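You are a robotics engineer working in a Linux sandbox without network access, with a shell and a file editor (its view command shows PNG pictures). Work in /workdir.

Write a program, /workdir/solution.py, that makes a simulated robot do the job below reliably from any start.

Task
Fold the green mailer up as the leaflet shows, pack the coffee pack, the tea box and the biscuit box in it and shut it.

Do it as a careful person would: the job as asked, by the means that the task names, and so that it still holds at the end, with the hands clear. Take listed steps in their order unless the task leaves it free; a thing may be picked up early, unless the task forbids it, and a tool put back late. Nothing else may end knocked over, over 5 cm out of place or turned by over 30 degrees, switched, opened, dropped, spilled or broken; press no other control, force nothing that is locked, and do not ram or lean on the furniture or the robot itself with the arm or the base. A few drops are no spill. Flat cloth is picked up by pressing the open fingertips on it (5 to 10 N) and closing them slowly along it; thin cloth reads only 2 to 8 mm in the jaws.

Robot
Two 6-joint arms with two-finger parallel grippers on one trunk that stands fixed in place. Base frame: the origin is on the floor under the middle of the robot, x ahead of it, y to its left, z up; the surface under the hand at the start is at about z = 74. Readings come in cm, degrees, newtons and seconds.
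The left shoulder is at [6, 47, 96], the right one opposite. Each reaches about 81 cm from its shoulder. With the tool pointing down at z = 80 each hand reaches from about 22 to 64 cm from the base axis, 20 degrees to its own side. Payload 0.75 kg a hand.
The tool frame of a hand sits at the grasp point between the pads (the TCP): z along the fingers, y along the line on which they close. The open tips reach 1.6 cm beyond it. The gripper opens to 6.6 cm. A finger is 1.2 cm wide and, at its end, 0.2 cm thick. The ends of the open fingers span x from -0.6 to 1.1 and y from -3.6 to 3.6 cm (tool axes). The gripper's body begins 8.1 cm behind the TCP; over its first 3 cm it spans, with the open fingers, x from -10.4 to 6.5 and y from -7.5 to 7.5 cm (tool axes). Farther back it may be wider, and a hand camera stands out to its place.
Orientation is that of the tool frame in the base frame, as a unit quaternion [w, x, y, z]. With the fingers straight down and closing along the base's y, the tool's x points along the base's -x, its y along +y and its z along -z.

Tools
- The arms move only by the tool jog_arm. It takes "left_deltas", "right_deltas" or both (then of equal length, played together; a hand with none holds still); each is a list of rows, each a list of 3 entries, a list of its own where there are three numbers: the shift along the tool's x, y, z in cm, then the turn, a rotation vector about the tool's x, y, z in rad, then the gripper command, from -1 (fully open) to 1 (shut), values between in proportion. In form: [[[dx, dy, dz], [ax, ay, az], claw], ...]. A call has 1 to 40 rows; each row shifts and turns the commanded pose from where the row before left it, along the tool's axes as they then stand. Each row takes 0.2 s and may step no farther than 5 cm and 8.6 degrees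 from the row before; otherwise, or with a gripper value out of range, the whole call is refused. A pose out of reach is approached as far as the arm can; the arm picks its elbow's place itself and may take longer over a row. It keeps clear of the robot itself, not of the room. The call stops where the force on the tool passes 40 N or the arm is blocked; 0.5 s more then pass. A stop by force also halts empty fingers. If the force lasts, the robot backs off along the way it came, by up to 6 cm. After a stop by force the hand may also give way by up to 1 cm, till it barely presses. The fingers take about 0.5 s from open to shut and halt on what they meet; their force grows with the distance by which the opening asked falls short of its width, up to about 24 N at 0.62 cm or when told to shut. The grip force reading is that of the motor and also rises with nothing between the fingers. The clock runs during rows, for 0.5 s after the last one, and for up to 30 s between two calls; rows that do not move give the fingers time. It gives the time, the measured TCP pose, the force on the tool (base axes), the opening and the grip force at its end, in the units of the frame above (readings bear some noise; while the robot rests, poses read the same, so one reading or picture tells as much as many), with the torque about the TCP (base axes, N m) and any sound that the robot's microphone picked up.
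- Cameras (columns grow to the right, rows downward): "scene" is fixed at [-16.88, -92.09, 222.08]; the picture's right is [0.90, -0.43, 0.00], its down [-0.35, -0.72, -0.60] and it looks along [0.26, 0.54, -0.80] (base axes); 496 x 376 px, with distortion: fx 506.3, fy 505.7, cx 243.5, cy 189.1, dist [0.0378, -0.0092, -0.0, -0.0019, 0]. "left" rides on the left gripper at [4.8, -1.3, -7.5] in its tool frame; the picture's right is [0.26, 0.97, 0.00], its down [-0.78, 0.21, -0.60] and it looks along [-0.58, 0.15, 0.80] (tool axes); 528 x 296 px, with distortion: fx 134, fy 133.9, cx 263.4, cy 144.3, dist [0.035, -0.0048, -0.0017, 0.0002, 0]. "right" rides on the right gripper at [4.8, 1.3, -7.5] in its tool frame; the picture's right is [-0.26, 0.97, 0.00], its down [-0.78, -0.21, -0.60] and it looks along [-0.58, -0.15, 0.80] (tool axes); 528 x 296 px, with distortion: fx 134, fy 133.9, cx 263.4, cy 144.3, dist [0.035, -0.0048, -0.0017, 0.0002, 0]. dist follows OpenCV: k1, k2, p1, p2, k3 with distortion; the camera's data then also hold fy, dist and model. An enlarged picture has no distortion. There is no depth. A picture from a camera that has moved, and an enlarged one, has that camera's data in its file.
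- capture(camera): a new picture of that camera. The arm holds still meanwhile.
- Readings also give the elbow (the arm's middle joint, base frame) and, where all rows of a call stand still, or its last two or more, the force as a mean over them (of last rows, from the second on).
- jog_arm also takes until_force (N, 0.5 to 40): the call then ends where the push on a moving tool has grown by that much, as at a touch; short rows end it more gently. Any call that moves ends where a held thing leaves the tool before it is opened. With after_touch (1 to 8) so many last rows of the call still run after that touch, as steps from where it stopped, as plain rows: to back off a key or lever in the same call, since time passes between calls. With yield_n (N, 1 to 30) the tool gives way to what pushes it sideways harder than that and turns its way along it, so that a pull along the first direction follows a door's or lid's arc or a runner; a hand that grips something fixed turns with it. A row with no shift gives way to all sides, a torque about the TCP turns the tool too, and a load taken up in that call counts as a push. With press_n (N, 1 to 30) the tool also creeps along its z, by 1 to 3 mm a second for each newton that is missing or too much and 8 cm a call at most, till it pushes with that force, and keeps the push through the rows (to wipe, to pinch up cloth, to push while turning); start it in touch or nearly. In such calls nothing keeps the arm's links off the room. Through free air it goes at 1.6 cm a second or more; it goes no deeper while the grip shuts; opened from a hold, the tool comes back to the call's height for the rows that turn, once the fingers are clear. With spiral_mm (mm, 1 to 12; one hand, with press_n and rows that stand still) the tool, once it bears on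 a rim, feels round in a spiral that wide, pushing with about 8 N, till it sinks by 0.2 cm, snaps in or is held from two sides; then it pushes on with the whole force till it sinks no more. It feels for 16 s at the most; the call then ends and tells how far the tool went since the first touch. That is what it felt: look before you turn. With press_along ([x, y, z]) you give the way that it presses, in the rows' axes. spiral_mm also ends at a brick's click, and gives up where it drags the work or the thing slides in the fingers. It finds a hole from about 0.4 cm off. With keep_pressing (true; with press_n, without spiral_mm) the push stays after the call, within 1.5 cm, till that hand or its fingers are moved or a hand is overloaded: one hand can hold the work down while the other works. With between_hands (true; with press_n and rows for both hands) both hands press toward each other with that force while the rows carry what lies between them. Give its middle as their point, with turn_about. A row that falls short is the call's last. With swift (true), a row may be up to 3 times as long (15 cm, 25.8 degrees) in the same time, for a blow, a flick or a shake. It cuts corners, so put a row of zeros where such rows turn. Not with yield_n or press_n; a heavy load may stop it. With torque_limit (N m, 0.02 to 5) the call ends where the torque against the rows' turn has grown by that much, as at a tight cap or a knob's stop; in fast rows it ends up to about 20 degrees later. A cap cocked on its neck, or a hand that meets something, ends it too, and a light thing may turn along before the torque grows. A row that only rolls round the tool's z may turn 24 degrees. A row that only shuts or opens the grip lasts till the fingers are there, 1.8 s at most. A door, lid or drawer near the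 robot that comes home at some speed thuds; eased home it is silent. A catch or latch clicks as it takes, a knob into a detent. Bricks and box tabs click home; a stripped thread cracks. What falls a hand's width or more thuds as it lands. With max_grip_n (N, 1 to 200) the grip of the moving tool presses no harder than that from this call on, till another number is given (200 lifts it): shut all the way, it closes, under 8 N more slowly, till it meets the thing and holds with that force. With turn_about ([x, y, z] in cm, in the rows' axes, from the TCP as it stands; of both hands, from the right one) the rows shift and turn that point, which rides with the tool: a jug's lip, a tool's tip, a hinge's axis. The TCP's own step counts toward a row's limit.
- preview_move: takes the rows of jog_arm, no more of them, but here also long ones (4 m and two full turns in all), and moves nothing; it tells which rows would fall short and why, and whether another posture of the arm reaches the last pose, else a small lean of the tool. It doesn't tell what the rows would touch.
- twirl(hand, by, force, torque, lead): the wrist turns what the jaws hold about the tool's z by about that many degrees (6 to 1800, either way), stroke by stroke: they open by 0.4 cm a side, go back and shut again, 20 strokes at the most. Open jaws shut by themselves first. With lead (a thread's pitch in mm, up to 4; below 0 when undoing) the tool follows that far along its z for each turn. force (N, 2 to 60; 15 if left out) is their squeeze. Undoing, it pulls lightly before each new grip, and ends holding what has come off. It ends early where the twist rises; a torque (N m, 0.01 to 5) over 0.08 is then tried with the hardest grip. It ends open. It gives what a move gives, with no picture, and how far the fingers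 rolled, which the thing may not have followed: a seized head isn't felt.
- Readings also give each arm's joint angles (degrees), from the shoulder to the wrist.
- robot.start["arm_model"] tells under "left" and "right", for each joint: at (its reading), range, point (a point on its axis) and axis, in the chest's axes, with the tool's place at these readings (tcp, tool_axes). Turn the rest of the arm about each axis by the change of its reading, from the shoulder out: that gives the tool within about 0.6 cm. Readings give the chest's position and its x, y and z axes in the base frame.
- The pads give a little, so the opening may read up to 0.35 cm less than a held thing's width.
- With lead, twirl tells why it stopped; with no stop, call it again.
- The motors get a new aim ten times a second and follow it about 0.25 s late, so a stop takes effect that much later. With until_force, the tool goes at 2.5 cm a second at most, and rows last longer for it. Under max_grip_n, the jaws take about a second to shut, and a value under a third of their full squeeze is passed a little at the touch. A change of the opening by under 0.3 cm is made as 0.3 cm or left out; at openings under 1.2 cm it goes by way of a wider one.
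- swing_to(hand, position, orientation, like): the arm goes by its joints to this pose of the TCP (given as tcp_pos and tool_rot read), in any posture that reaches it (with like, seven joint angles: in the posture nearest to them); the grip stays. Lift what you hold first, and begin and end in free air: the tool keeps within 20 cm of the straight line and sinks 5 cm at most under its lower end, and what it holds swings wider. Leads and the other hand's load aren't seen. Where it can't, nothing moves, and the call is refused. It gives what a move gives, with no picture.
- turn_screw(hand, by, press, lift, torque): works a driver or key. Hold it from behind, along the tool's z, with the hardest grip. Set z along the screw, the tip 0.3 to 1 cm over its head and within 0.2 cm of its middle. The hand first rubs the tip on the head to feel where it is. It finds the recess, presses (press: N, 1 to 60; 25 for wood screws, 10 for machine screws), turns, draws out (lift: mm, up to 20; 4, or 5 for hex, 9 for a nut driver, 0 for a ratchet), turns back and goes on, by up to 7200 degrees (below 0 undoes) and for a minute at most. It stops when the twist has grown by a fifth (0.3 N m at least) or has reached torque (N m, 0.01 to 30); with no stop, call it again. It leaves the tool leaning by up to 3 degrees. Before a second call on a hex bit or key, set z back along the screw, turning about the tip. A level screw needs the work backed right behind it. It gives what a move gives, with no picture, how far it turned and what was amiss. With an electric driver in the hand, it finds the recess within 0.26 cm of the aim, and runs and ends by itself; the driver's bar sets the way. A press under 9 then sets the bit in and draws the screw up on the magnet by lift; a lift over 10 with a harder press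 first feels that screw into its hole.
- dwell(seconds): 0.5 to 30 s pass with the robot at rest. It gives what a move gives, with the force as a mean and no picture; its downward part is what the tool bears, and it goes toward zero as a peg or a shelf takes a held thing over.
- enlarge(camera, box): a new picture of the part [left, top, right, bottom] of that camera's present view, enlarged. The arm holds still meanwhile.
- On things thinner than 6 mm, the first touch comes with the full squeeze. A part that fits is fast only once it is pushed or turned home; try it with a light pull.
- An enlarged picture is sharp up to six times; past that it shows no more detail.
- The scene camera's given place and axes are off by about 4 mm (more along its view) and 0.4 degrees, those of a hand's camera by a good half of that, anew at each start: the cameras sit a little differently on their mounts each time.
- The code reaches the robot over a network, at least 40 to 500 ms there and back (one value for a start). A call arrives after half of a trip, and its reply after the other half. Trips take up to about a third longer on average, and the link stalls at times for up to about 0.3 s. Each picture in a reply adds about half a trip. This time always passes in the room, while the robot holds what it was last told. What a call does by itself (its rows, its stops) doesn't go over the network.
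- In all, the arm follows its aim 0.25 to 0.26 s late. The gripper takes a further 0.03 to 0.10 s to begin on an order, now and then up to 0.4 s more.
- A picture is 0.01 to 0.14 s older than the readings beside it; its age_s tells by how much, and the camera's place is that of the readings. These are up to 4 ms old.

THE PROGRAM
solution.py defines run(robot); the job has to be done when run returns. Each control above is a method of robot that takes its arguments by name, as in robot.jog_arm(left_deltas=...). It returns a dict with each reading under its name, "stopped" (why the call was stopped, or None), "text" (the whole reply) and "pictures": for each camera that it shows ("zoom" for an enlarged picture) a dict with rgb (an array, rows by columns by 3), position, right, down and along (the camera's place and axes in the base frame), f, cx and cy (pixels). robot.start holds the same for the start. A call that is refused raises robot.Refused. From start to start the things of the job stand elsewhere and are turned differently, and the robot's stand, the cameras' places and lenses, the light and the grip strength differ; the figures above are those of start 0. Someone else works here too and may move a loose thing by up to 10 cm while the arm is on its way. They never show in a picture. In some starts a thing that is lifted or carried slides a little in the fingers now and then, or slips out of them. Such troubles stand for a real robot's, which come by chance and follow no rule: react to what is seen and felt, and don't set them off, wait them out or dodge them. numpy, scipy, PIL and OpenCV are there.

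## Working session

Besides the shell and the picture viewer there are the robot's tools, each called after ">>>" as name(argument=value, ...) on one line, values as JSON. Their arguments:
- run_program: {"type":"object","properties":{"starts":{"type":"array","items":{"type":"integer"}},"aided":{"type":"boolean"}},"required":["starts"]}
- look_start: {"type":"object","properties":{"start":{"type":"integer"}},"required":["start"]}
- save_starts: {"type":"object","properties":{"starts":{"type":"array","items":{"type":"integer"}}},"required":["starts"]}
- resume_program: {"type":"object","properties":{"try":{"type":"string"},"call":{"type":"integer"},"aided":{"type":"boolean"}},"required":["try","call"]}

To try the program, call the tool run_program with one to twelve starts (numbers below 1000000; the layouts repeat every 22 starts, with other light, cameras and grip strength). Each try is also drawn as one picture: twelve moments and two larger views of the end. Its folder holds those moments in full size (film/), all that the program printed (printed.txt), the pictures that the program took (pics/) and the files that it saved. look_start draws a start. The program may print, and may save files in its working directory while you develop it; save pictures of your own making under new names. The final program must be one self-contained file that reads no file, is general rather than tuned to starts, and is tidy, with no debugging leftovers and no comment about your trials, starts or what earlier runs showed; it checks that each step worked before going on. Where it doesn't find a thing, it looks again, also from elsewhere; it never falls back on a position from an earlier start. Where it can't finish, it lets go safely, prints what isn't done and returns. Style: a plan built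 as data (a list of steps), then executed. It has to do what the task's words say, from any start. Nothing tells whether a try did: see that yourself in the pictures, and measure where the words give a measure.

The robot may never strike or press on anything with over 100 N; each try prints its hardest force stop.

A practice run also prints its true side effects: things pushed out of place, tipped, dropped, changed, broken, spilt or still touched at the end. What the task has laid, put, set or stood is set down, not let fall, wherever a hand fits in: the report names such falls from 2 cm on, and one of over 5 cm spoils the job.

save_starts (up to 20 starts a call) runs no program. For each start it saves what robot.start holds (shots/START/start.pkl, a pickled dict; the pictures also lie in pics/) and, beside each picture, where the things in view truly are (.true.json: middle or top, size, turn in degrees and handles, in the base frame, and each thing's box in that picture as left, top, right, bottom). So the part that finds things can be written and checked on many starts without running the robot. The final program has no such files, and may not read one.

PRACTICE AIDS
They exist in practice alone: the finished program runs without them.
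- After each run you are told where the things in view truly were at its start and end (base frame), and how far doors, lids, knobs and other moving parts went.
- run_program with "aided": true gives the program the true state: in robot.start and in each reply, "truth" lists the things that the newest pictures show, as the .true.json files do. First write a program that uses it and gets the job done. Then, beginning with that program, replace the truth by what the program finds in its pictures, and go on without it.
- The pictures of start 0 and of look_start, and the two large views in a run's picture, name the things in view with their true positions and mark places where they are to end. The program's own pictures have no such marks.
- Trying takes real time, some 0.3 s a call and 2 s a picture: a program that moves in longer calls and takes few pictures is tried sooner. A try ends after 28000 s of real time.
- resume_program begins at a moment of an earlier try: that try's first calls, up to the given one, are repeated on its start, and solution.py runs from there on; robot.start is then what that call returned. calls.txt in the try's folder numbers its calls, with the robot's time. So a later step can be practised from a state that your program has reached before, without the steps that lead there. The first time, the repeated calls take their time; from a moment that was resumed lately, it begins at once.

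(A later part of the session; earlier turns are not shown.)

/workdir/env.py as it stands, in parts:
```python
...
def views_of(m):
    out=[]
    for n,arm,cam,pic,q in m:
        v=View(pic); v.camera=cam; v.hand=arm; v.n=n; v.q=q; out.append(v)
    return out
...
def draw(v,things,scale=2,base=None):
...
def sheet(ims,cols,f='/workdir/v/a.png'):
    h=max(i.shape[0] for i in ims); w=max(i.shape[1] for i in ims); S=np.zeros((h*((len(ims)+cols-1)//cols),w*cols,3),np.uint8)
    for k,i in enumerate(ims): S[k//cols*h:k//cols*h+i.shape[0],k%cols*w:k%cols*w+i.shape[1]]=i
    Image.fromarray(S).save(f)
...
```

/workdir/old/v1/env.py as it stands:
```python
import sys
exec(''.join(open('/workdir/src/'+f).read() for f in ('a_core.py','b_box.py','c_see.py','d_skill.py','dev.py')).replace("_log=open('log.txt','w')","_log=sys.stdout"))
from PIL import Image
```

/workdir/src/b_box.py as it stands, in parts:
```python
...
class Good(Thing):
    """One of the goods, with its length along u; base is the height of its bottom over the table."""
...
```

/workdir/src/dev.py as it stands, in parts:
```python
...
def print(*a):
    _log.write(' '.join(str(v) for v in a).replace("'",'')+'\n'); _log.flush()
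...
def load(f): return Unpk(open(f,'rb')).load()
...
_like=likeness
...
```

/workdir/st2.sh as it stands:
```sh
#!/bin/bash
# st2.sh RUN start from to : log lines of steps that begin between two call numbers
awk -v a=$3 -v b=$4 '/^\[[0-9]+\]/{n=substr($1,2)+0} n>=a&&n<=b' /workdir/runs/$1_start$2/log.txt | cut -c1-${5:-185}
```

```bash
cd /workdir && for s in 1 2 4 5 6; do echo "=== $s"; sed -n '/pack the coffee pack/,$p' runs/098_start$s/log.txt | grep -v '^   look\|^   route' | cut -c1-150 | uniq | head -42; done
```

```text
=== 1
[410] pack the coffee pack  t=980
   good #415 cof 2 [42.4 42.9 74. ] 0.98 err [ 0.05 -0.1   0.07] 
   good #417 cof 1 [42.3 42.9 74. ] 0.99 err [-0.1  -0.04  0.07] 
   DROP coffee pack [ 0.02 11.59 10.9 ]
pack the coffee pack: dropped on purpose
   good #430 cof 2 [39.6 17.5  1.5] 0.98 err [-0.18 -0.2  -0.43] TILT 180 
[439] pack the coffee pack  t=1034
   good #444 cof 2 [39.8 17.7  3. ] 0.97 err [-0.03  0.01  1.07] TILT 180 
   good #446 cof 1 [39.6 17.7  1.5] 0.98 err [-0.24  0.07 -0.43] TILT 180 
   good #461 cof 2 [44.5 39.2 -1. ] 0.98 err [0.06 0.15 0.07] TILT 179 
[461] pack the coffee pack  t=1071
   good #465 cof 2 [ 44.5  39.2 179.6] 0.98 err [0.06 0.15 0.67] TILT 179 
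   good #467 cof 1 [ 44.5  39.1 179.6] 0.99 err [0.06 0.06 0.67] TILT 179 
   good #481 cof 1 in [0.45 2.9 ] 0 0.97 err [-0.16 -0.09  0.62] TILT 180 
[481] push the coffee pack to its wall  t=1108
   good #489 cof 1 in [0.66 5.75] -1 0.97 err [ 0.03 -0.14  0.02] TILT 180 
[489] pack the tea box  t=1127
   good #494 tea 2 [ 30.7  39.2 180.3] 0.95 err [-0.08  0.02 -0.63] 
   good #496 tea 1 [ 30.7  39.  181.8] 0.99 err [-0.14 -0.13  0.87] 
   DROP tea box [ 0.02  7.9  10.8 ]
pack the tea box: dropped on purpose
   good #507 tea 1 in [0.44 7.27] -4 0.8 err [-0.01  0.17 -2.03] TILT 42 
[516] pack the tea box  t=1180
   good #522 tea 1 in [-13.2    7.99] 77 1.0 err [-13.55   8.14  88.54] TILT 90 
   good #524 tea 1 in [ 2.56 -2.15] -10 0.91 err [ 2.3  -1.86  1.67] TILT 90 
   good #527 tea 1 in [0.18 0.12] 4 0.94 err [-0.1   0.39 15.17] TILT 90 SIDE
   good #530 tea 1 in [ 0.17 -0.28] 0 0.96 err [-0.1  -0.01 11.67] TILT 90 SIDE
   good #532 tea 1 in [ 0.26 -0.28] 0 0.96 err [-0.01 -0.01 11.67] TILT 90 SIDE
   good #546 tea 1 [ 36.4  38.9 182.2] 0.99 err [-0.15 -0.22  1.27] TILT 90 SIDE
[546] pack the tea box  t=1261
   good #550 tea 2 [ 36.3  39.2 180.7] 0.98 err [-0.3   0.03 -0.23] TILT 90 
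   good #552 tea 1 [ 36.4  39.  181.3] 0.98 err [-0.21 -0.12  0.37] TILT 90 SIDE
pack the tea box: the tea box is not in the jaws
[565] pack the tea box  t=1295
   good #570 tea 2 [ 36.3  39.2 180.7] 0.96 err [-0.27 -0.17  0.77] TILT 90 
   good #572 tea 1 [ 36.3  39.3 181.3] 0.98 err [-0.27 -0.08  1.37] TILT 90 SIDE
pack the tea box: the tea box is not in the jaws
[585] pack the tea box  t=1328
   good #590 tea 2 [ 36.3  39.4 179.2] 0.95 err [-0.27 -0.02 -0.73] TILT 90 
   good #592 tea 1 [ 36.3  39.4 179.8] 0.98 err [-0.27 -0.11 -0.13] TILT 90 SIDE
pack the tea box: the tea box is not in the jaws
[605] pack the tea box  t=1361
=== 2
[413] pack the coffee pack  t=1044
   good #418 cof 2 [ 30.1  39.2 180. ] 0.94 err [-0.03  0.04 -0.19] 
   good #420 cof 1 [ 30.   39.1 180.6] 0.99 err [-0.12 -0.02  0.41] 
   DROP coffee pack [ 0.02  8.26 10.9 ]
pack the coffee pack: dropped on purpose
   good #431 cof 1 in [0.52 6.52] -1 0.94 err [ -0.1   -0.08 -38.49] TILT 90 SIDE
[440] pack the coffee pack  t=1099
   good #446 cof 1 in [0.5  2.18] -1 0.99 err [-0.09 -0.02 -0.42] TILT 180 
   good #448 cof 1 in [0.5  2.12] 0 0.98 err [-0.09 -0.08  0.18] TILT 180 
   good #450 cof 1 in [0.47 2.12] -1 0.98 err [-0.12 -0.08 -0.42] TILT 180 
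   good #460 cof 1 [ 34.2  38.9 179.4] 0.99 err [-0.17 -0.2  -0.79] TILT 180 
[460] pack the coffee pack  t=1145
   good #464 cof 2 [ 34.2  39.2 179.9] 0.98 err [-0.08  0.1  -0.29] TILT 180 
   good #466 cof 1 [ 34.2  39.1 179.3] 0.99 err [-0.14  0.01 -0.89] TILT 180 
   good #480 cof 1 in [0.6  3.15] 0 0.98 err [-0.1  -0.15  0.08] TILT 180 
[480] push the coffee pack to its wall  t=1187
   good #488 cof 1 in [0.76 5.94] -1 1.0 err [-0.05 -0.06  0.18] TILT 180 
[488] pack the tea box  t=1208
   good #493 tea 2 [ 48.2  39.2 180.6] 0.93 err [-0.07  0.03  0.41] 
   good #495 tea 1 [ 48.3  39.1 179.3] 0.99 err [-0.01 -0.09 -0.89] 
   DROP tea box [ 0.02  6.98 10.8 ]
pack the tea box: dropped on purpose
   good #506 tea 1 in [0.69 6.75] 0 0.95 err [-0.03 -0.05  0.41] 
[515] pack the tea box  t=1264
   good #521 tea 1 in [0.28 4.  ] -1 0.96 err [-0.28 -0.04 -1.11] 
   good #523 tea 1 in [0.28 4.  ] 0 0.97 err [-0.28 -0.04  0.39] 
   good #525 tea 1 in [0.28 4.  ] 0 0.96 err [-0.28 -0.04  0.39] 
   good #535 tea 1 [ 36.3  38.9 180. ] 0.99 err [-0.11 -0.2  -0.19] 
[535] pack the tea box  t=1310
   good #539 tea 2 [ 36.4  39.  177.8] 0.93 err [-0.02 -0.08 -2.39] 
   good #541 tea 1 [ 36.3  39.  179.9] 0.99 err [-0.11 -0.08 -0.29] 
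   good #555 tea 1 in [ 1.09 -2.85] 4 0.98 err [-0.14 -0.19  0.57] 
[555] push the tea box to its wall  t=1353
   good #563 tea 1 in [ 1.33 -6.1 ] 1 0.99 err [ 0.01 -0.04  0.07] 
[563] pack the biscuit box  t=1372
   good #568 bis 2 [ 47.8 -38.8 180.9] 1.0 err [-0.01  0.04 -0.29] 
   good #570 bis 1 [ 47.8 -38.8 181.5] 1.0 err [-0.01  0.04  0.31] 
   DROP biscuit box [ 0.02 -6.1  11.4 ]
pack the biscuit box: dropped on purpose
   good #581 bis 1 in [ 0.38 -5.9 ] 1 0.97 err [-0.03 -0.05  1.31] 
[590] pack the biscuit box  t=1428
   good #596 bis 1 in [-14.25  -5.89] -53 1.0 err [-14.77  -7.33 -37.69] TILT 90 
=== 4
[425] pack the coffee pack  t=1002
   good #430 cof 2 [ 30.2  39.3 180. ] 0.94 err [-0.08  0.12  0.1 ] 
   good #432 cof 1 [ 30.2  39.2 180. ] 0.99 err [-0.14  0.03  0.1 ] 
   DROP coffee pack [ 0.02  8.59 10.9 ]
pack the coffee pack: dropped on purpose
   good #443 cof 1 in [0.39 7.14] -3 0.95 err [ -0.08   0.08 -47.9 ] TILT 90 SIDE
[452] pack the coffee pack  t=1053
   good #455 cof 1 in [0.39 6.99] 1 0.85 err [ -0.1   -0.06 -43.84] TILT 90 SIDE
pack the coffee pack: the hand has no room at the coffee pack
[464] pack the coffee pack  t=1080
   good #470 cof 1 in [-12.27   7.04] -89 1.0 err [-12.95   3.25 -46.85] TILT 90 SIDE
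   good #472 cof 1 None None  
   good #476 cof 3 None None  
   good #481 cof 3 [ 14.  -17.2  90. ] 0.87 err [-26.39 -22.44 -47.9 ] TILT 90 
pack the coffee pack: the hand has no room at the coffee pack
[491] set the tray straight  t=1128
   off #495 l tip [-6.18  3.17  4.84] d [-0.04 -0.8   1.06] F [-4.  3. 10.] gap 3.47
[516] pack the coffee pack  t=1172
   TEXT 519 ["right hand out of reach, approached as far as the arm can: row 1 (row 1: the arm would meet the robots body; short by 1.9 cm and 2.0 deg
   off #519 r tip [-26.72 -18.14   9.2 ] d [0.05 0.09 6.  ] F [2. 6. 0.] gap 0.0
   off #520 r tip [-23.13 -19.63  11.88] d [0.29 0.76 6.68] F [-0. -0. -5.] gap 0.0
   off #521 r tip [-14.63 -43.98  38.71] d [ 0.28 -0.48  6.31] F [ 0.  1. -5.] gap 0.0
   good #525 cof 3 None None  
   good #530 cof 3 [ 15.8 -18.   29.4] 0.94 err [-25.14 -26.49  57.5 ] TILT 90 
pack the coffee pack: the hand has no room at the coffee pack
[540] pack the coffee pack  t=1211
   TEXT 543 ["right hand out of reach, approached as far as the arm can: row 1 (row 1: the arm would meet the robots body; short by 2.0 cm and 2.0 deg
   off #543 r tip [-25.04 -19.11   9.16] d [-0.13 -0.06  5.96] F [1. 5. 0.] gap 0.0
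   off #544 r tip [-21.24 -20.62  12.06] d [0.34 0.63 6.86] F [-0. -1. -5.] gap 0.0
   off #545 r tip [-14.87 -44.07  38.56] d [ 0.03 -0.57  6.16] F [ 0.  2. -5.] gap 0.0
   good #549 cof 3 [  6.3 -14.   40. ] 0.83 err [-34.65 -22.49  68.1 ] TILT 90 
pack the coffee pack: the hand has no room at the coffee pack
[558] pack the coffee pack  t=1241
   TEXT 561 ["right hand out of reach, approached as far as the arm can: row 1 (row 1: the arm would meet the robots body; short by 1.9 cm and 1.0 deg
   off #561 r tip [-34.48 -15.29   9.16] d [-0.01 -0.11  5.96] F [ 0.  3. -0.] gap 0.0
   off #562 r tip [-31.05 -16.5   11.85] d [0.   0.7  6.65] F [ 0. -0. -4.] gap 0.0
   off #563 r tip [-14.82 -44.08  38.23] d [ 0.09 -0.59  5.83] F [-2.  0. -5.] gap 0.0
   good #567 cof 3 None None  
   good #572 cof 3 [ 14.6 -18.2  25.5] 0.94 err [-26.39 -26.74  53.6 ] TILT 90 
pack the coffee pack: the hand has no room at the coffee pack
[582] pack the coffee pack  t=1280
   TEXT 585 ["right hand out of reach, approached as far as the arm can: row 1 (row 1: the arm would meet the robots body; short by 1.8 cm and 1.0 deg
=== 5
[419] pack the coffee pack  t=998
   good #424 cof 2 [ 32.3  39.3 176. ] 0.91 err [ 0.37  0.02 -2.35] 
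   good #426 cof 1 [ 32.2  39.4 178.2] 0.98 err [ 0.28  0.08 -0.15] 
   STOP 430 stopped in row 4 (left hand): the held thing left the tool; the commanded pose i
pack the coffee pack: an arm was stopped: stopped in row 4 (left hand): the held thing left the tool; the commanded pose is now the measured one
   good #437 cof 2 [ 32.4  39.6 172.6] 0.9 err [ 0.35 -0.03 -0.75] 
[447] pack the coffee pack  t=1039
   good #452 cof 2 [ 32.4  39.7 173.2] 0.91 err [ 0.35  0.09 -0.15] 
   good #454 cof 1 [ 32.3  39.7 172.3] 0.99 err [ 0.26  0.09 -1.05] 
   DROP coffee pack [ 0.02  4.22 10.9 ]
pack the coffee pack: dropped on purpose
   good #465 cof 1 in [0.39 4.58] -1 0.97 err [-0.11 -0.14 -0.15] 
[474] pack the coffee pack  t=1090
   good #477 cof 1 in [0.33 4.64] -2 0.98 err [-0.17 -0.07 -1.65] 
   good #479 cof 1 in [0.33 4.49] 0 0.98 err [-0.17 -0.22  0.75] 
   good #492 cof 2 [ 32.2  38.8 180.9] 0.93 err [ 0.21 -0.24  0.55] 
[492] pack the coffee pack  t=1129
   good #496 cof 2 [ 32.4  39.2 177.9] 0.92 err [ 0.43  0.06 -2.45] 
   good #498 cof 1 [ 32.2  39.2 181.6] 0.98 err [0.24 0.06 1.25] 
   good #511 cof 1 in [0.35 3.49] 2 0.98 err [-0.05 -0.12 -0.13] 
[511] push the coffee pack to its wall  t=1167
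   good #519 cof 1 in [0.43 5.95] -1 0.98 err [-0.06 -0.16  0.47] 
[519] pack the tea box  t=1186
   good #524 tea 2 [ 46.2  39.1 177.5] 0.97 err [ 0.25 -0.13 -1.85] 
   good #526 tea 1 [ 46.1  39.1 179.4] 0.98 err [ 0.19 -0.07  0.05] 
   DROP tea box [ 0.02  8.44 10.8 ]
pack the tea box: dropped on purpose
   good #537 tea 1 in [1.73 4.46] -1 0.8 err [  0.93  -1.15 -56.35] TILT 90 
[546] pack the tea box  t=1238
   good #549 tea 1 in [1.36 6.7 ] 4 0.81 err [  0.57   1.15 -51.79] TILT 90 
pack the tea box: the hand has no room at the tea box
[558] pack the tea box  t=1267
   off #561 l tip [2.45 6.99 7.1 ] d [ 0.82 -0.64  3.79] F [-6.  8. 35.] gap 0.0
   good #564 tea 1 in [-13.65   9.64] 39 1.0 err [-15.82  13.25  31.09] TILT 180 
   good #566 tea 1 None None  
   good #570 tea 3 in [ 2.38 -3.12] 13 0.84 err [0.16 0.42 5.15] TILT 180 
   good #572 tea 1 in [ 2.19 -3.68] 8 0.96 err [-0.03 -0.13  0.25] TILT 180 
   good #574 tea 1 in [ 2.25 -3.68] 8 0.95 err [ 0.03 -0.13  0.25] TILT 180 
   off #575 r tip [ 2.67 -2.75  4.38] d [0.43 0.88 2.84] F [ -7. -10.  23.] gap 5.78
pack the tea box: a finger has come down on the tea box
[585] pack the tea box  t=1329
   good #588 tea 1 in [ 1.24 -2.06] 6 0.95 err [-0.12 -0.05 -0.22] TILT 180 
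=== 6
[421] pack the coffee pack  t=999
   good #426 cof 2 [ 30.6  48.  179.1] 0.98 err [-0.09  0.03 -1.29] 
   good #428 cof 1 [ 30.5  48.1 180. ] 0.99 err [-0.15  0.09 -0.39] 
   DROP coffee pack [ 0.02  7.33 10.9 ]
pack the coffee pack: dropped on purpose
   good #439 cof 1 in [0.38 6.25] -3 0.96 err [ -0.12  -0.05 -15.39] TILT 90 SIDE
[448] pack the coffee pack  t=1052
   good #454 cof 1 in [-12.97   5.76] 85 1.0 err [-13.77   2.87 -50.37] TILT 90 
   good #456 cof 1 None None  
   good #460 cof 3 [ 12.2 -55.2 178.5] 0.72 err [-28.19 -59.32  43.11] TILT 90 
pack the coffee pack: the hand has no room at the coffee pack
[469] set the tray straight  t=1093
   off #473 l tip [-6.09  3.13  5.  ] d [ 0.05 -0.83  1.22] F [-5.  3. 13.] gap 3.47
[494] pack the coffee pack  t=1138
   TEXT 496 ["right hand out of reach, approached as far as the arm can: row 12 (row 12: the arm would meet the robots body; short by 1.5 cm and 2.0 d
   off #496 r tip [-21.78 -55.77  10.68] d [6.12 1.22 1.48] F [ 5. -3.  1.] gap 0.0
pack the coffee pack: swing_to was refused: it found no way there; nothing moved
[509] pack the coffee pack  t=1164
   TEXT 511 ["right hand out of reach, approached as far as the arm can: row 12 (row 12: the arm would meet the robots body; short by 1.5 cm and 2.0 d
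   off #511 r tip [-21.65 -55.69  10.79] d [6.25 1.29 1.59] F [ 5. -3. -0.] gap 0.0
pack the coffee pack: swing_to was refused: it found no way there; nothing moved
[524] pack the coffee pack  t=1190
   TEXT 526 ["right hand out of reach, approached as far as the arm can: row 12 (row 12: the arm would meet the robots body; short by 1.4 cm and 2.0 d
   off #526 r tip [-21.82 -55.77  10.79] d [6.07 1.19 1.58] F [ 4. -4. -0.] gap 0.0
pack the coffee pack: swing_to was refused: it found no way there; nothing moved
[539] pack the coffee pack  t=1217
   TEXT 541 ["right hand out of reach, approached as far as the arm can: row 12 (row 12: the arm would meet the robots body; short by 1.4 cm and 2.0 d
   off #541 r tip [-21.74 -55.76  10.76] d [6.16 1.2  1.55] F [ 4. -3.  0.] gap 0.0
pack the coffee pack: swing_to was refused: it found no way there; nothing moved
[554] pack the coffee pack  t=1243
   TEXT 556 ["right hand out of reach, approached as far as the arm can: row 12 (row 12: the arm would meet the robots body; short by 1.2 cm and 2.0 d
   off #556 r tip [-21.84 -55.9   10.68] d [6.04 1.07 1.47] F [ 3. -3. -0.] gap 0.0
pack the coffee pack: swing_to was refused: it found no way there; nothing moved
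   STOP 558 stopped in row 2 (right hand): the arm was blocked (arm near the robots body); 
letting go: an arm was stopped: stopped in row 2 (right hand): the arm was blocked (arm near the robots body); the commanded pose is now the measured 
[569] pack the coffee pack  t=1267
   TEXT 571 ["right hand out of reach, approached as far as the arm can: row 12 (row 12: the arm would meet the robots body; short by 1.1 cm and 2.0 d
   off #571 r tip [-21.86 -55.93  10.73] d [6.   1.07 1.53] F [ 4. -3. -0.] gap 0.0
pack the coffee pack: swing_to was refused: it found no way there; nothing moved
[584] pack the coffee pack  t=1294
   TEXT 586 ["right hand out of reach, approached as far as the arm can: row 12 (row 12: the arm would meet the robots body; short by 1.3 cm and 2.0 d
   off #586 r tip [-21.87 -55.8   10.68] d [6.01 1.18 1.47] F [ 4. -3.  0.] gap 0.0
```

```bash
cd /workdir && for s in 7 9 10; do echo "=== $s"; sed -n '/DROP/,$p' runs/098_start$s/log.txt | grep -v '^   look\|^   route' | cut -c1-130 | uniq | awk '/DROP/{n=0} {n++; if(n<19) print}'; done; echo; sed -n '/DROP bis/,$p' runs/098_start2/log.txt | grep -v '^   look\|^   route' | cut -c1-130 | head -20; grep -h 'STOP' runs/098_start{8,9,2}/log.txt | cut -c1-120
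```

```text
=== 7
   DROP coffee pack [ 0.02 11.33 10.9 ]
pack the coffee pack: dropped on purpose
   good #422 cof 2 [39.8 17.5 -0.4] 0.98 err [-0.2  -0.07 -1.35] TILT 180 
[431] pack the coffee pack  t=1158
   good #436 cof 2 [39.8 17.7 -0.4] 0.96 err [-0.2   0.08 -1.35] TILT 180 
   good #438 cof 1 [46.2 17.3 -1.3] 0.97 err [-0.4   0.18 -2.25] TILT 180 
   good #442 cof 3 None None  
   good #447 cof 3 None None  
   good #452 cof 3 None None  
pack the coffee pack: the coffee pack is nowhere to be seen
[461] pack the coffee pack  t=1209
   good #466 cof 3 None None  
   good #471 cof 3 None None  
   good #476 cof 3 None None  
pack the coffee pack: the coffee pack is nowhere to be seen
[485] pack the coffee pack  t=1248
   good #490 cof 3 None None  
   good #495 cof 3 None None  
   DROP tea box [ 0.02 -0.12 10.8 ]
pack the tea box: dropped on purpose
   good #636 tea 1 in [-0.2  -0.03] -0 0.98 err [-0.07  0.15 -1.95] 
[645] pack the tea box  t=1564
   good #648 tea 1 in [-0.53  0.11] 3 0.98 err [ 0.06  0.08 -1.38] 
   good #650 tea 1 in [-0.53  0.11] 4 0.99 err [ 0.06  0.08 -0.78] 
   off #651 l tip [-0.72 -0.9   3.3 ] d [-0.22 -0.96  1.99] F [-5.  2. 17.] gap 5.91
pack the tea box: a finger has come down on the tea box
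[661] pack the tea box  t=1603
   good #664 tea 1 in [-0.51 -0.29] 1 0.98 err [ 0.06  0.11 -1.46] 
   good #666 tea 1 in [-0.57 -0.29] 2 0.98 err [-0.    0.11 -0.86] 
   good #679 tea 1 in [ 0.74 -2.94] 0 0.98 err [-0.01  0.   -0.68] 
[679] push the tea box to its wall  t=1643
   good #687 tea 1 in [ 0.89 -5.94] 1 0.99 err [ 0.09  0.2  -1.08] 
[687] pack the biscuit box  t=1664
   good #692 bis 2 [ 42.4 -39.  181.5] 1.0 err [ 0.41  0.1  -0.45] 
   good #694 bis 1 [ 42.4 -38.9 181.5] 1.0 err [ 0.41  0.19 -0.45] 
   DROP biscuit box [ 0.02 -9.8  11.4 ]
pack the biscuit box: dropped on purpose
   good #707 bis 2 [ 39.4 -11.4 174.3] 0.76 err [0.05 0.23 1.35] TILT 90 SIDE
[716] pack the biscuit box  t=1727
   good #719 bis 1 [ 39.5 -10.9 171.7] 0.98 err [ 0.14  0.74 -1.25] TILT 90 
   good #721 bis 1 [ 39.5 -11.4 175.2] 0.97 err [0.14 0.2  2.25] TILT 90 SIDE
pack the biscuit box: the biscuit box is not in the jaws
[734] pack the biscuit box  t=1776
   good #739 bis 2 [ 39.4 -11.6 356.9] 0.71 err [  0.05   0.21 -89.05] TILT 90 SIDE
   good #741 bis 1 [ 39.5 -11.7 356.9] 1.0 err [  0.14   0.15 -89.05] TILT 90 SIDE
pack the biscuit box: the biscuit box is not in the jaws
[754] pack the biscuit box  t=1827
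   good #759 bis 2 [ 39.4 -12.6 356.9] 0.71 err [ 0.06  0.21 -0.05] TILT 90 SIDE
   good #761 bis 1 [ 39.4 -12.6 356.9] 1.0 err [ 0.15  0.21 -0.05] TILT 90 SIDE
pack the biscuit box: the biscuit box is not in the jaws
[774] set the tray straight  t=1878
[799] pack the biscuit box  t=1929
   good #819 bis 2 [ 39.4 -13.5 356.3] 0.99 err [ 0.16  0.17 47.35] TILT 90 SIDE
=== 9
   DROP coffee pack [ 0.02 13.25 10.9 ]
pack the coffee pack: dropped on purpose
   good #452 cof 2 [ 39.8  14.2 179.2] 0.85 err [-0.   -0.11 -1.3 ] 
[461] pack the coffee pack  t=1047
   good #481 cof 2 [ 39.9  14.5 360.1] 0.97 err [ 0.06  0.13 -0.4 ] 
   good #483 cof 1 [ 39.8  14.5 359.5] 0.95 err [-0.03  0.13 -1.  ] 
   good #496 cof 2 [36.1 38.8  1.5] 0.95 err [0.05 0.01 1.  ] 
[496] set the tray straight  t=1109
[520] pack the coffee pack  t=1148
   good #525 cof 2 [ 36.1  38.8 177.5] 0.93 err [ 0.11  0.01 -3.  ] 
   good #527 cof 1 [ 36.   38.9 180.6] 0.98 err [-0.04  0.07  0.1 ] 
   good #541 cof 1 in [0.35 3.7 ] 0 0.97 err [-0.04  0.04 -1.12] 
[541] push the coffee pack to its wall  t=1188
   good #549 cof 1 in [0.43 5.85] -1 0.99 err [ 0.02  0.09 -0.72] 
[549] pack the tea box  t=1207
   good #554 tea 2 [ 49.8  38.8 179. ] 0.98 err [ 0.1   0.11 -0.5 ] 
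   good #556 tea 1 [ 49.8  38.8 178.4] 0.98 err [ 0.04  0.17 -1.1 ] 
   DROP tea box [ 0.02  7.49 10.8 ]
pack the tea box: dropped on purpose
   good #567 tea 1 in [0.39 7.04] -0 0.82 err [ 0.17  0.28 -2.6 ] TILT 40 
[576] pack the tea box  t=1259
   good #582 tea 1 in [0.55 0.25] -0 0.94 err [  0.09   0.   -12.5 ] TILT 90 SIDE
   good #584 tea 1 in [0.55 0.31] -2 0.95 err [  0.09   0.06 -13.7 ] TILT 90 SIDE
   good #586 tea 1 in [0.49 0.31] -2 0.96 err [  0.03   0.06 -13.7 ] TILT 90 SIDE
   good #597 tea 1 [ 30.   38.7 181. ] 0.99 err [-0.01 -0.15 -0.5 ] TILT 90 SIDE
[597] pack the tea box  t=1304
   good #601 tea 2 [ 29.8  38.9 180.5] 0.96 err [-0.2  0.1 -1. ] TILT 90 
   good #603 tea 1 [ 30.   38.8 180.5] 0.97 err [-0.05 -0.05 -1.  ] TILT 90 SIDE
pack the tea box: the tea box is not in the jaws
[616] pack the tea box  t=1336
   good #621 tea 2 [ 29.8  38.8 180.5] 0.95 err [-0.16 -0.15 -0.  ] TILT 90 
   good #623 tea 1 [ 29.9  38.9 180.5] 0.97 err [-0.01  0.   -0.  ] TILT 90 SIDE
pack the tea box: the tea box is not in the jaws
[636] pack the tea box  t=1368
   good #641 tea 2 [ 29.8  38.7 180.5] 0.94 err [-0.16 -0.21 -0.  ] TILT 90 
=== 10
   DROP coffee pack [ 0.02  5.7  10.9 ]
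pack the coffee pack: dropped on purpose
   good #442 cof 1 in [0.61 5.8 ] 1 0.97 err [ 0.09 -0.19  0.36] 
[451] pack the coffee pack  t=1102
   good #457 cof 1 in [0.42 2.59] 1 0.97 err [ 0.08 -0.1  -0.03] 
   good #459 cof 1 in [0.36 2.65] 1 0.96 err [ 0.02 -0.04 -0.03] 
   good #461 cof 1 in [0.36 2.5 ] 1 0.97 err [ 0.02 -0.19 -0.03] 
   off #462 l tip [0.42 2.27 3.35] d [ 0.04 -0.36  1.75] F [-3.  2. 22.] gap 6.33
pack the coffee pack: a finger has come down on the coffee pack
[472] pack the coffee pack  t=1145
   good #475 cof 1 in [0.64 5.58] 1 0.98 err [ 0.   -0.3   0.24] 
pack the coffee pack: the hand has no room at the coffee pack
[484] pack the coffee pack  t=1173
   good #490 cof 1 in [0.42 2.28] 1 0.97 err [-0.07 -0.2   0.19] 
   good #492 cof 1 in [0.42 2.28] 2 0.96 err [-0.07 -0.2   1.69] 
   good #494 cof 1 in [0.42 2.34] 2 0.97 err [-0.07 -0.14  1.69] 
   off #495 l tip [0.49 1.88 3.36] d [ 0.06 -0.38  1.75] F [ 0.  1. 22.] gap 6.33
pack the coffee pack: a finger has come down on the coffee pack
   DROP tea box [ 0.02  9.15 10.8 ]
pack the tea box: dropped on purpose
   good #613 tea 1 in [1.2  5.72] -1 0.79 err [ 0.81 -1.25 32.16] TILT 90 
[622] pack the tea box  t=1454
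   good #628 tea 1 in [-14.37   6.55] 88 1.0 err [-15.84  -3.39  89.9 ] TILT 180 SIDE
   good #630 tea 1 None None  
   good #634 tea 3 [42.9 15.9  6. ] 0.64 err [ 2.12  4.96 10.36] TILT 180 
   good #638 tea 2 in [ 1.22 10.52] -0 0.71 err [-0.07 -0.19  1.36] TILT 180 
   good #640 tea 1 [ 41.2  11.  177. ] 0.71 err [0.33 0.02 1.36] TILT 180 
   good #644 tea 2 None None  
   good #648 tea 3 [ 42.4  14.6 128.5] 0.61 err [  1.58   3.57 -47.14] TILT 180 
   good #650 tea 1 [ 39.4   8.5 176. ] 0.88 err [-1.42 -2.52  0.36] TILT 180 SIDE
   good #653 tea 1 in [ 1.97 11.63] -3 0.7 err [ 0.73  0.88 -1.14] TILT 180 
   good #655 tea 1 in [ 1.62 10.52] -2 0.97 err [ 0.33 -0.21 -0.14] TILT 180 
   good #657 tea 1 in [ 1.53 10.52] -2 0.96 err [ 0.24 -0.21 -0.24] TILT 180 
   off #658 l tip [ 1.92 10.37  6.47] d [ 0.27 -0.13  2.07] F [-11.   6.  30.] gap 6.14
pack the tea box: a finger has come down on the tea box
[668] set the tray straight  t=1558
   DROP biscuit box [ 0.02 -6.78 11.4 ]
pack the biscuit box: dropped on purpose
   good #815 bis 1 in [ 0.86 -6.86] -0 0.82 err [ 0.38 -0.22  0.36] 
[824] pack the biscuit box  t=1862
   off #827 r tip [ 0.97 -7.21  7.51] d [-0.04  0.61  1.61] F [-0. -0. 26.] gap 0.0
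   good #830 bis 1 in [-13.74  -6.79] 70 1.0 err [-13.92  -8.31  50.34] TILT 90 
   good #832 bis 1 None None  
   good #836 bis 3 None None  
   good #841 bis 3 None None  
   good #846 bis 3 in [1.67 5.6 ] -11 0.72 err [  1.18   4.47 -30.64] TILT 90 
pack the biscuit box: the hand has no room at the biscuit box
[856] pack the biscuit box  t=1919
   good #862 bis 1 in [ 4.45 10.28] 2 1.0 err [ 4.25 12.01 60.37] TILT 90 
   good #864 bis 1 in [-0.62 -0.45] -90 0.87 err [ -0.54   1.16 -31.14] TILT 90 
pack the biscuit box: the hand has no room at the biscuit box
[875] set the tray straight  t=1962
[900] pack the tea box  t=2007
   good #903 tea 1 in [ 1.46 -3.93] 20 0.95 err [ 0.82 -1.18 19.36] TILT 180 

   DROP biscuit box [ 0.02 -6.1  11.4 ]
pack the biscuit box: dropped on purpose
   good #581 bis 1 in [ 0.38 -5.9 ] 1 0.97 err [-0.03 -0.05  1.31] 
[590] pack the biscuit box  t=1428
   good #596 bis 1 in [-14.25  -5.89] -53 1.0 err [-14.77  -7.33 -37.69] TILT 90 
   good #598 bis 1 None None  
   good #602 bis 3 None None  
   good #607 bis 3 None None  
   good #612 bis 3 in [1.31 4.86] 4 0.85 err [ 0.74  3.49 18.81] TILT 90 
   good #615 bis 1 in [0.44 1.26] -2 0.97 err [-0.11 -0.11 13.31] TILT 90 SIDE
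   good #617 bis 1 in [0.3  1.92] -1 0.9 err [-0.26  0.55 13.91] TILT 90 
   off #618 l tip [0.89 0.97 5.02] d [ 0.42 -0.25  1.81] F [-1.  2. 20.] gap 3.5
pack the biscuit box: a finger has come down on the biscuit box
[628] pack the biscuit box  t=1510
   good #631 bis 1 in [0.29 1.41] -1 0.95 err [-0.19 -0.03 54.92] TILT 90 SIDE
   good #633 bis 1 in [0.35 1.35] -1 0.96 err [-0.13 -0.09 55.52] TILT 90 SIDE
pack the biscuit box: a finger has come down on the biscuit box
[644] pack the biscuit box  t=1546
   good #647 bis 1 in [0.44 1.35] -1 0.96 err [-0.04 -0.1  55.54] TILT 90 SIDE
   good #649 bis 1 in [0.29 1.35] -1 0.95 err [-0.19 -0.1  54.64] TILT 90 SIDE
   STOP 317 stopped in row 26 (left hand): the force on the tool passed its limit at 44 N (t
   STOP 339 stopped in row 25 (left hand): the force on the tool passed its limit at 40 N (t
   STOP 375 stopped in row 12 (left hand): the held thing left the tool; the commanded pose 
   STOP 376 stopped in row 3 (left hand): the held thing left the tool; the commanded pose i
   STOP 184 stopped in row 6 (right hand): the force on the tool passed its limit at 40 N (t
   STOP 325 stopped in row 11 (left hand): the held thing left the tool; the commanded pose 
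   STOP 385 stopped in row 12 (right hand): the held thing left the tool; the commanded pose
   STOP 386 stopped in row 1 (right hand): the held thing left the tool; the commanded pose 
   STOP 315 stopped in row 11 (left hand): the held thing left the tool; the commanded pose 
   STOP 316 stopped in row 5 (left hand): the held thing left the tool; the commanded pose i
   STOP 675 stopped in row 2 (left hand): the force on the tool passed its limit at 40 N (th
```

```bash
cd /workdir && grep -n "def \|^class " src/c_see.py && sed -n '/^def likeness/,/^def /p;/^def search/,/^def /p;/^def fit_good/,/^def /p' src/c_see.py && sed -n '/^class View/,/^def /p' src/c_see.py
```

```text
5:def hues(rgb):
14:def is_green(rgb):
18:def blobs(mask):
27:def sort_colours(rgb):
45:class View:
48:    def __init__(self, picture, arm=None, q=None):
64:    def correct(self, errors):
73:    def project(self, points):
77:    def colours(self, pixels):
82:    def rays(self):
87:    def evidence(self, thing):
106:    def cover(self, thing):
121:    def pixel_size(self, thing):
125:def agreement(views, thing):
129:    def score(guess):
136:def likeness(views, thing):
147:def climb(score, x, moves, scales):
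160:def search(views, thing, xs, ys, yaws):
179:def fit_good(views, good):
190:def panel_edges():
209:def placed(mailer, panel, at):
215:def meets_card(mailer, origin, rays):
225:def silhouette(view, mailer):
247:def match_edges(view, mailer, reach):
266:def misfits(views, matches, mailer, scale):
273:def settle(views, start, spread, apply, reaches):
275:    def residuals(x):
286:def calibrate(arms, views, blank):
288:    def apply(x):
298:def calibrate_scene(view, blank):
300:    def apply(x):
307:def cut_edge_support(views, mailer):
312:    def score(guess):
319:def fit_mailer(views, expected, before, locked):
331:    def apply(x):
334:    def score(x):
338:    def sweep(x):
def likeness(views, thing):
    """From 0 to 1, how well the outline of a thing fits the pictures; 0 if they hardly show it."""
    right = wrong = 0.0
    for view in views:
        evidence, mask, size = view.evidence(thing), view.cover(thing), view.pixel_size(thing)
        gap = cv2.distanceTransform(1 - mask, cv2.DIST_L2, 3) * size
        right += (evidence[mask > 0] > 0).sum() * size ** 2
        wrong += ((evidence[(gap > 0) & (gap < 2.5)] == 1).sum() - evidence[mask > 0].clip(max=0).sum()) * size ** 2
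    return right / (right + wrong) if right > 12 else 0.0


def climb(score, x, moves, scales):
def search(views, thing, xs, ys, yaws):
    """The thing at that one of all the given places which the pictures bear out best."""
    rng = np.random.default_rng(0)
    faces = thing.at((0, 0, 0)).faces()
    sizes = np.array([np.sort(np.ptp(face, axis=0))[1:].prod() for face in faces])
    points = np.vstack([rng.dirichlet(np.full(len(face), 0.3), count) @ face
                        for face, count in zip(faces, np.int32(min(260 / sizes.sum(), 1) * sizes) + 1)])
    shifts = np.array(list(product(xs, ys, [0])), float)
    scores = np.zeros((len(yaws), len(shifts)))
    for view in views:
        evidence = np.pad(view.evidence(thing), 1)
        for i, yaw in enumerate(yaws):
            pixels = view.project(points @ turn(Z, yaw).T + shifts[:, None])
            column, row = np.int32(np.clip(pixels + 1.5, 0, np.array(evidence.shape[::-1]) - 1)).T
            scores[i] += evidence[row, column].sum(0)
    guesses = [thing.at((*shifts[j, :2], yaw)) for j, yaw in zip(scores.argmax(1), yaws)]
    return max(guesses, key=agreement(views, guesses[scores.max(1).argmax()]))


def fit_good(views, good):
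def fit_good(views, good):
    """Fits the place of one of the goods to pictures."""
    score = agreement(views, good)
    return good.at(climb(lambda x: score(good.at(x)), good.place, np.diag([1, 1, 10.0]), (1, 0.4, 0.15, 0.06))[0])


# ---------------------------------------------------------------- the mailer's edges

EDGE_SPACING = 0.5


def panel_edges():
class View:
    """A picture, freed of distortion, with the place and axes (right, down, along) of its camera."""

    def __init__(self, picture, arm=None, q=None):
        self.focus = vec(picture['f'], picture.get('fy', picture['f']))
        self.centre = vec(picture['cx'], picture['cy'])
        self.rgb = np.asarray(picture['rgb'], np.float32)
        if picture.get('dist') is not None:
            lens = np.vstack([np.column_stack([np.diag(self.focus), self.centre]), Z])
            self.rgb = cv2.undistort(self.rgb, lens, np.array(picture['dist'], float))
        self.shows = sort_colours(self.rgb)
        self.given = (np.array(picture['position'], float),
                      np.column_stack([picture[k] for k in ('right', 'down', 'along')]).astype(float))
        self.arm, self.q, self.camera = arm, q, self.given
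        if arm:
            p, R = arm.read_pose(q)
            self.mount = R.T @ (self.given[0] - p), R.T @ self.given[1]
            self.correct(arm.errors)

    def correct(self, errors):
        """Puts the camera where it truly is, by the errors of its arm or, if it is fixed, by its own."""
        if self.arm:
            p, R = self.arm.true_pose(self.q, errors)
            self.camera = p + R @ (self.mount[0] + errors[14:17]), R @ turn_by(errors[11:14]) @ self.mount[1]
        else:
            self.camera = self.given[0] + errors[:3], turn_by(errors[3:]) @ self.given[1]
        return self

    def project(self, points):
        d = (points - self.camera[0]) @ self.camera[1]
        return d[..., :2] / np.maximum(d[..., 2:], 1e-3) * self.focus + self.centre

    def colours(self, pixels):
        """Colours at pixel positions; black outside the picture."""
        at = [pixels[..., 1], pixels[..., 0]]
        return np.stack([map_coordinates(self.rgb[..., c], at, order=1) for c in range(3)], -1)

    def rays(self):
        rows, columns = np.indices(self.rgb.shape[:2])
        rays = np.dstack([(np.dstack([columns, rows]) - self.centre) / self.focus, np.ones(rows.shape)])
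        return rays @ self.camera[1].T / np.linalg.norm(rays, axis=2, keepdims=True)

    def evidence(self, thing):
        """For each pixel, how far it speaks for a thing (up to 1) or against it (-1).

        Seen from above, glare can make the goods as pale as the table; in the box all that is pale is glare.
        Patches that reach beyond the table do not count."""
        shows = self.shows
        if thing.name == 'mailer':
            return shows['mailer'] - shows['bare']
        origin, rays = self.camera[0], self.rays()
        ground = origin + rays * (TABLE - origin[2]) / np.minimum(rays[..., 2:], -1e-3)
        patches = cv2.connectedComponents(np.uint8(shows[thing.name]))[1]
        outside = np.isin(patches, patches[(np.abs(ground[..., :2] - (40, 0)) > (45, 64)).any(2)])
        others = ['mailer', 'tea box', 'biscuit box'] + ['coffee pack'] * (thing.name != 'biscuit box')
        steep = rays[..., 2] < -cos(28)
        against = np.max([shows['bare'] * np.where(steep, 0.2, 1), *(shows[name] for name in others)], 0)
        if thing.base:
            against = np.where(shows['pale'], -0.5, against)
        return np.where(patches > 0, ~outside, -against).astype(np.float32)

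    def cover(self, thing):
        """Mask of the pixels that a thing would cover."""
        mask = np.zeros(self.rgb.shape[:2], np.uint8)
        for face in thing.faces():
            d = (face - self.camera[0]) @ self.camera[1]
            ahead = d[:, 2] > 1
            if not ahead.all():
                cut = ahead != np.roll(ahead, -1)
                a, b = d[cut], np.roll(d, -1, 0)[cut]
                d = np.vstack([d[ahead], a + (b - a) * (1 - a[:, 2:]) / (b - a)[:, 2:]])
            if len(d):
                pixels = np.int32(16 * (d[:, :2] / d[:, 2:] * self.focus + self.centre))
                cv2.fillConvexPoly(mask, cv2.convexHull(pixels), 1, shift=4)
        return mask

    def pixel_size(self, thing):
        return np.linalg.norm(thing.origin - self.camera[0]) / self.focus[0]


def agreement(views, thing):
```

```bash
cd /workdir && ./st2.sh 098 8 305 352 200; echo; ./st2.sh 098 9 178 200 200; for s in 0 3 8 11; do grep -A2 DROP runs/098_start$s/log.txt | grep -v purpose | cut -c1-100; done; cat env.py; cat sub.py
```

```text
[310] curl the left side  t=772
   STOP 317 stopped in row 26 (left hand): the force on the tool passed its limit at 44 N (t
curl the left side: an arm was stopped: stopped in row 26 (left hand): the force on the tool passed its limit at 44 N (the readings are from after the stop); the commanded pose is now the measured one
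   off #319 l tip [-2.01  7.6  19.38] d [0.17 0.06 1.26] F [-1.  0. -4.] gap 5.04
   look #325 [ 42.2  -3.8 -13.8]  err [-0.01  0.04 -0.12] [0.96, 0.96, 0.93]  LOW=47/(83) LIW=22/40!
[325] roll and lock the left side  t=802
   look #333 [ 41.9  -2.5 -12.4]  err [-0.02 -0.01 -0.67] [0.97, 0.97, 0.93]  LIW=22/40! RBE=92/86
   off #338 l tip [ 0.48 14.92  6.08] d [3.6  5.46 0.08] F [-5. 31.  5.] gap 5.46
   STOP 339 stopped in row 25 (left hand): the force on the tool passed its limit at 40 N (t
roll and lock the left side: an arm was stopped: stopped in row 25 (left hand): the force on the tool passed its limit at 40 N (the readings are from after the stop); the commanded pose is now the mea
   look #347 [ 42.6  -3.9 -15.1]  err [-0.02  0.01 -0.42] [0.97, 0.95, 0.91]  BW=85/88 LOW=51/(50) LIW=6 RBE=94/86
[347] curl the left side  t=852
   look #355 [ 41.7  -2.4 -10.8]  err [-0.01  0.07 -0.11] [0.98, 0.95, 0.92]  RBE=94/86
   look #369 [41.3 -2.9 -9.4]  err [-0.01  0.01  0.27] [0.98, 0.97, 0.91]  LIW=33/31 RBE=93/86

[178] push the blank outward  t=406
   STOP 184 stopped in row 6 (right hand): the force on the tool passed its limit at 40 N (t
push the blank outward: an arm was stopped: stopped in row 6 (right hand): the force on the tool passed its limit at 40 N (the readings are from after the stop); the commanded pose is now the measured
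   look #199 [32.6 -0.8 -6.8]  err [ 0.03  0.05 -0.34] [0.99, 0.99, 0.99, 0.98, 0.98] 
[199] push the blank outward  t=437
   look #215 [43.3 -1.8 -0.1]  err [ 0.08  0.16 -0.61] [0.99, 0.99, 0.99, 0.99, 0.99] 
   DROP coffee pack [ 0.02 17.35 10.9 ]
   good #445 cof 2 [ 40.5  18.5 180.9] 0.97 err [-0.11 -0.04  1.05] 
--
   DROP tea box [ 0.02  0.9  10.8 ]
   good #501 tea 1 in [0.25 0.78] -1 0.97 err [-0.04  0.16  0.25] 
--
   DROP biscuit box [  0.02 -17.01  11.4 ]
   good #572 bis 2 [ 40.2 -15.7 179.1] 1.0 err [0.01 0.05 0.25] 
   DROP coffee pack [ 0.02 10.75 10.9 ]
   good #443 cof 2 [ 39.7  17.8 182.1] 0.98 err [-0.19  0.    0.03] TILT 180 
--
   DROP tea box [ 0.02 12.38 10.8 ]
   good #522 tea 2 [ 39.7  19.3 178.1] 0.98 err [-0.22  0.03  0.03] TILT 180 
--
   DROP biscuit box [ 0.02 -9.1  11.4 ]
   good #603 bis 1 in [ 1.12 -6.72] -0 0.8 err [ 0.6   0.84 16.93] TILT 90 SIDE
   DROP coffee pack [ 0.02 18.13 10.9 ]
   good #501 cof 2 [ 40.2  19.3 179.1] 0.98 err [-0.14 -0.19  0.82] 
--
   DROP tea box [ 0.02 -0.08 10.8 ]
   good #562 tea 1 in [ 0.76 -0.15] -2 0.97 err [-0.12  0.08 -1.78] 
--
   DROP biscuit box [  0.02 -17.96  11.4 ]
   good #633 bis 2 [ 39.7 -16.7 177.5] 1.0 err [-0.06  0.06 -0.78] 
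   DROP coffee pack [ 0.02 16.79 10.9 ]
   good #434 cof 2 [ 39.7  18.2 179.4] 0.96 err [-0.34 -0.12 -0.72] 
--
   DROP tea box [ 0.02 -1.   10.8 ]
   good #510 tea 1 in [ 0.36 -1.  ] 3 0.99 err [-0.1   0.05 -0.42] 
--
   DROP biscuit box [  0.02 -16.36  11.4 ]
   good #565 bis 2 [ 40.2 -14.8 179.7] 1.0 err [ 0.19  0.07 -0.42] 
import sys,glob,json
exec(''.join(open(f).read() for f in sorted(glob.glob('/workdir/src/[a-g]_*.py'))+['/workdir/src/dev.py']).replace("_log=open('log.txt','w')","_log=sys.stdout"))
from PIL import Image

def views_of(m):
    out=[]
    for n,arm,cam,pic,q in m:
        v=View(pic); v.camera=cam; v.hand=arm; v.n=n; v.q=q; out.append(v)
    return out
COL={'mailer':(0,200,0),'tea box':(255,255,0),'biscuit box':(255,0,0),'coffee pack':(130,60,0),'bare':(200,200,200),'cut':(255,0,255)}
def classes(v):
    im=np.zeros(v.rgb.shape,np.uint8)
    for k,c in COL.items(): im[v.shows[k]>0.3]=c
    return im
def draw(v,things,scale=2,base=None):
    im=cv2.resize(np.uint8(np.clip(v.rgb,0,255)) if base is None else base,None,fx=scale,fy=scale,interpolation=cv2.INTER_CUBIC if base is None else cv2.INTER_NEAREST)
    for t,c in things:
        if isinstance(t,Good):
            C=t.corners(); segs=[(C[i],C[j]) for i in range(8) for j in range(i) if bin(i^j).count('1')==1]
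        else: segs=[(a,b) for f in t.faces() for a,b in zip(f,np.roll(f,-1,0))]
        for a,b in segs:
            P=np.linspace(a,b,6); P=P[(P-v.camera[0])@v.camera[1][:,2]>1]
            if len(P)>1: cv2.polylines(im,[np.int32(np.clip((v.project(P)+.5)*scale-.5,-1e4,1e4)*16)],False,c,1,cv2.LINE_AA,4)
    return im
def sheet(ims,cols,f='/workdir/v/a.png'):
    h=max(i.shape[0] for i in ims); w=max(i.shape[1] for i in ims); S=np.zeros((h*((len(ims)+cols-1)//cols),w*cols,3),np.uint8)
    for k,i in enumerate(ims): S[k//cols*h:k//cols*h+i.shape[0],k%cols*w:k%cols*w+i.shape[1]]=i
    Image.fromarray(S).save(f)
from builtins import print
def sub(f,a,b,n=1):
    f={'a':'a_core','b':'b_box','c':'c_see','d':'d_skill','e':'e_fold','f':'f_pack','g':'g_plan','v':'dev'}[f]; f=f'/workdir/src/{f}.py'
    s=open(f).read(); assert a in s,(f,a); open(f,'w').write(s.replace(a,b) if n==0 else s.replace(a,b,n))
def between(f,a,b,new):
    f={'a':'a_core','b':'b_box','c':'c_see','d':'d_skill','e':'e_fold','f':'f_pack','g':'g_plan','v':'dev'}[f]; f=f'/workdir/src/{f}.py'
    s=open(f).read(); i=s.index(a); j=s.index(b,i+1) if b else len(s); open(f,'w').write(s[:i]+new+s[j:])
```

```bash
cd /workdir && cat > t1.py <<'EOF'
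exec(open('env.py').read())
import pickle
ims=[]
for f in ['runs/098_start7/good_442_cof.pkl','runs/098_start7/good_447_cof.pkl','runs/098_start7/good_452_cof.pkl']:
    d=load(f); V=views_of(d['views']); g=Good(d['name'],d['truth'])
    print([round(_like([v],g),2) for v in V], round(_like(V[:2],g),2), round(_like(V,g),2))
    ims+=[draw(v,[(g,(255,0,255))],1) for v in V]
sheet(ims,3)
EOF
python3 t1.py
```

```text
[np.float64(0.86), np.float64(0.2), 0.0] 0.31 0.29
[np.float64(0.91), 0.0, 0.0] 0.6 0.5
[np.float64(0.96), np.float64(0.44), 0.0] 0.53 0.45
```

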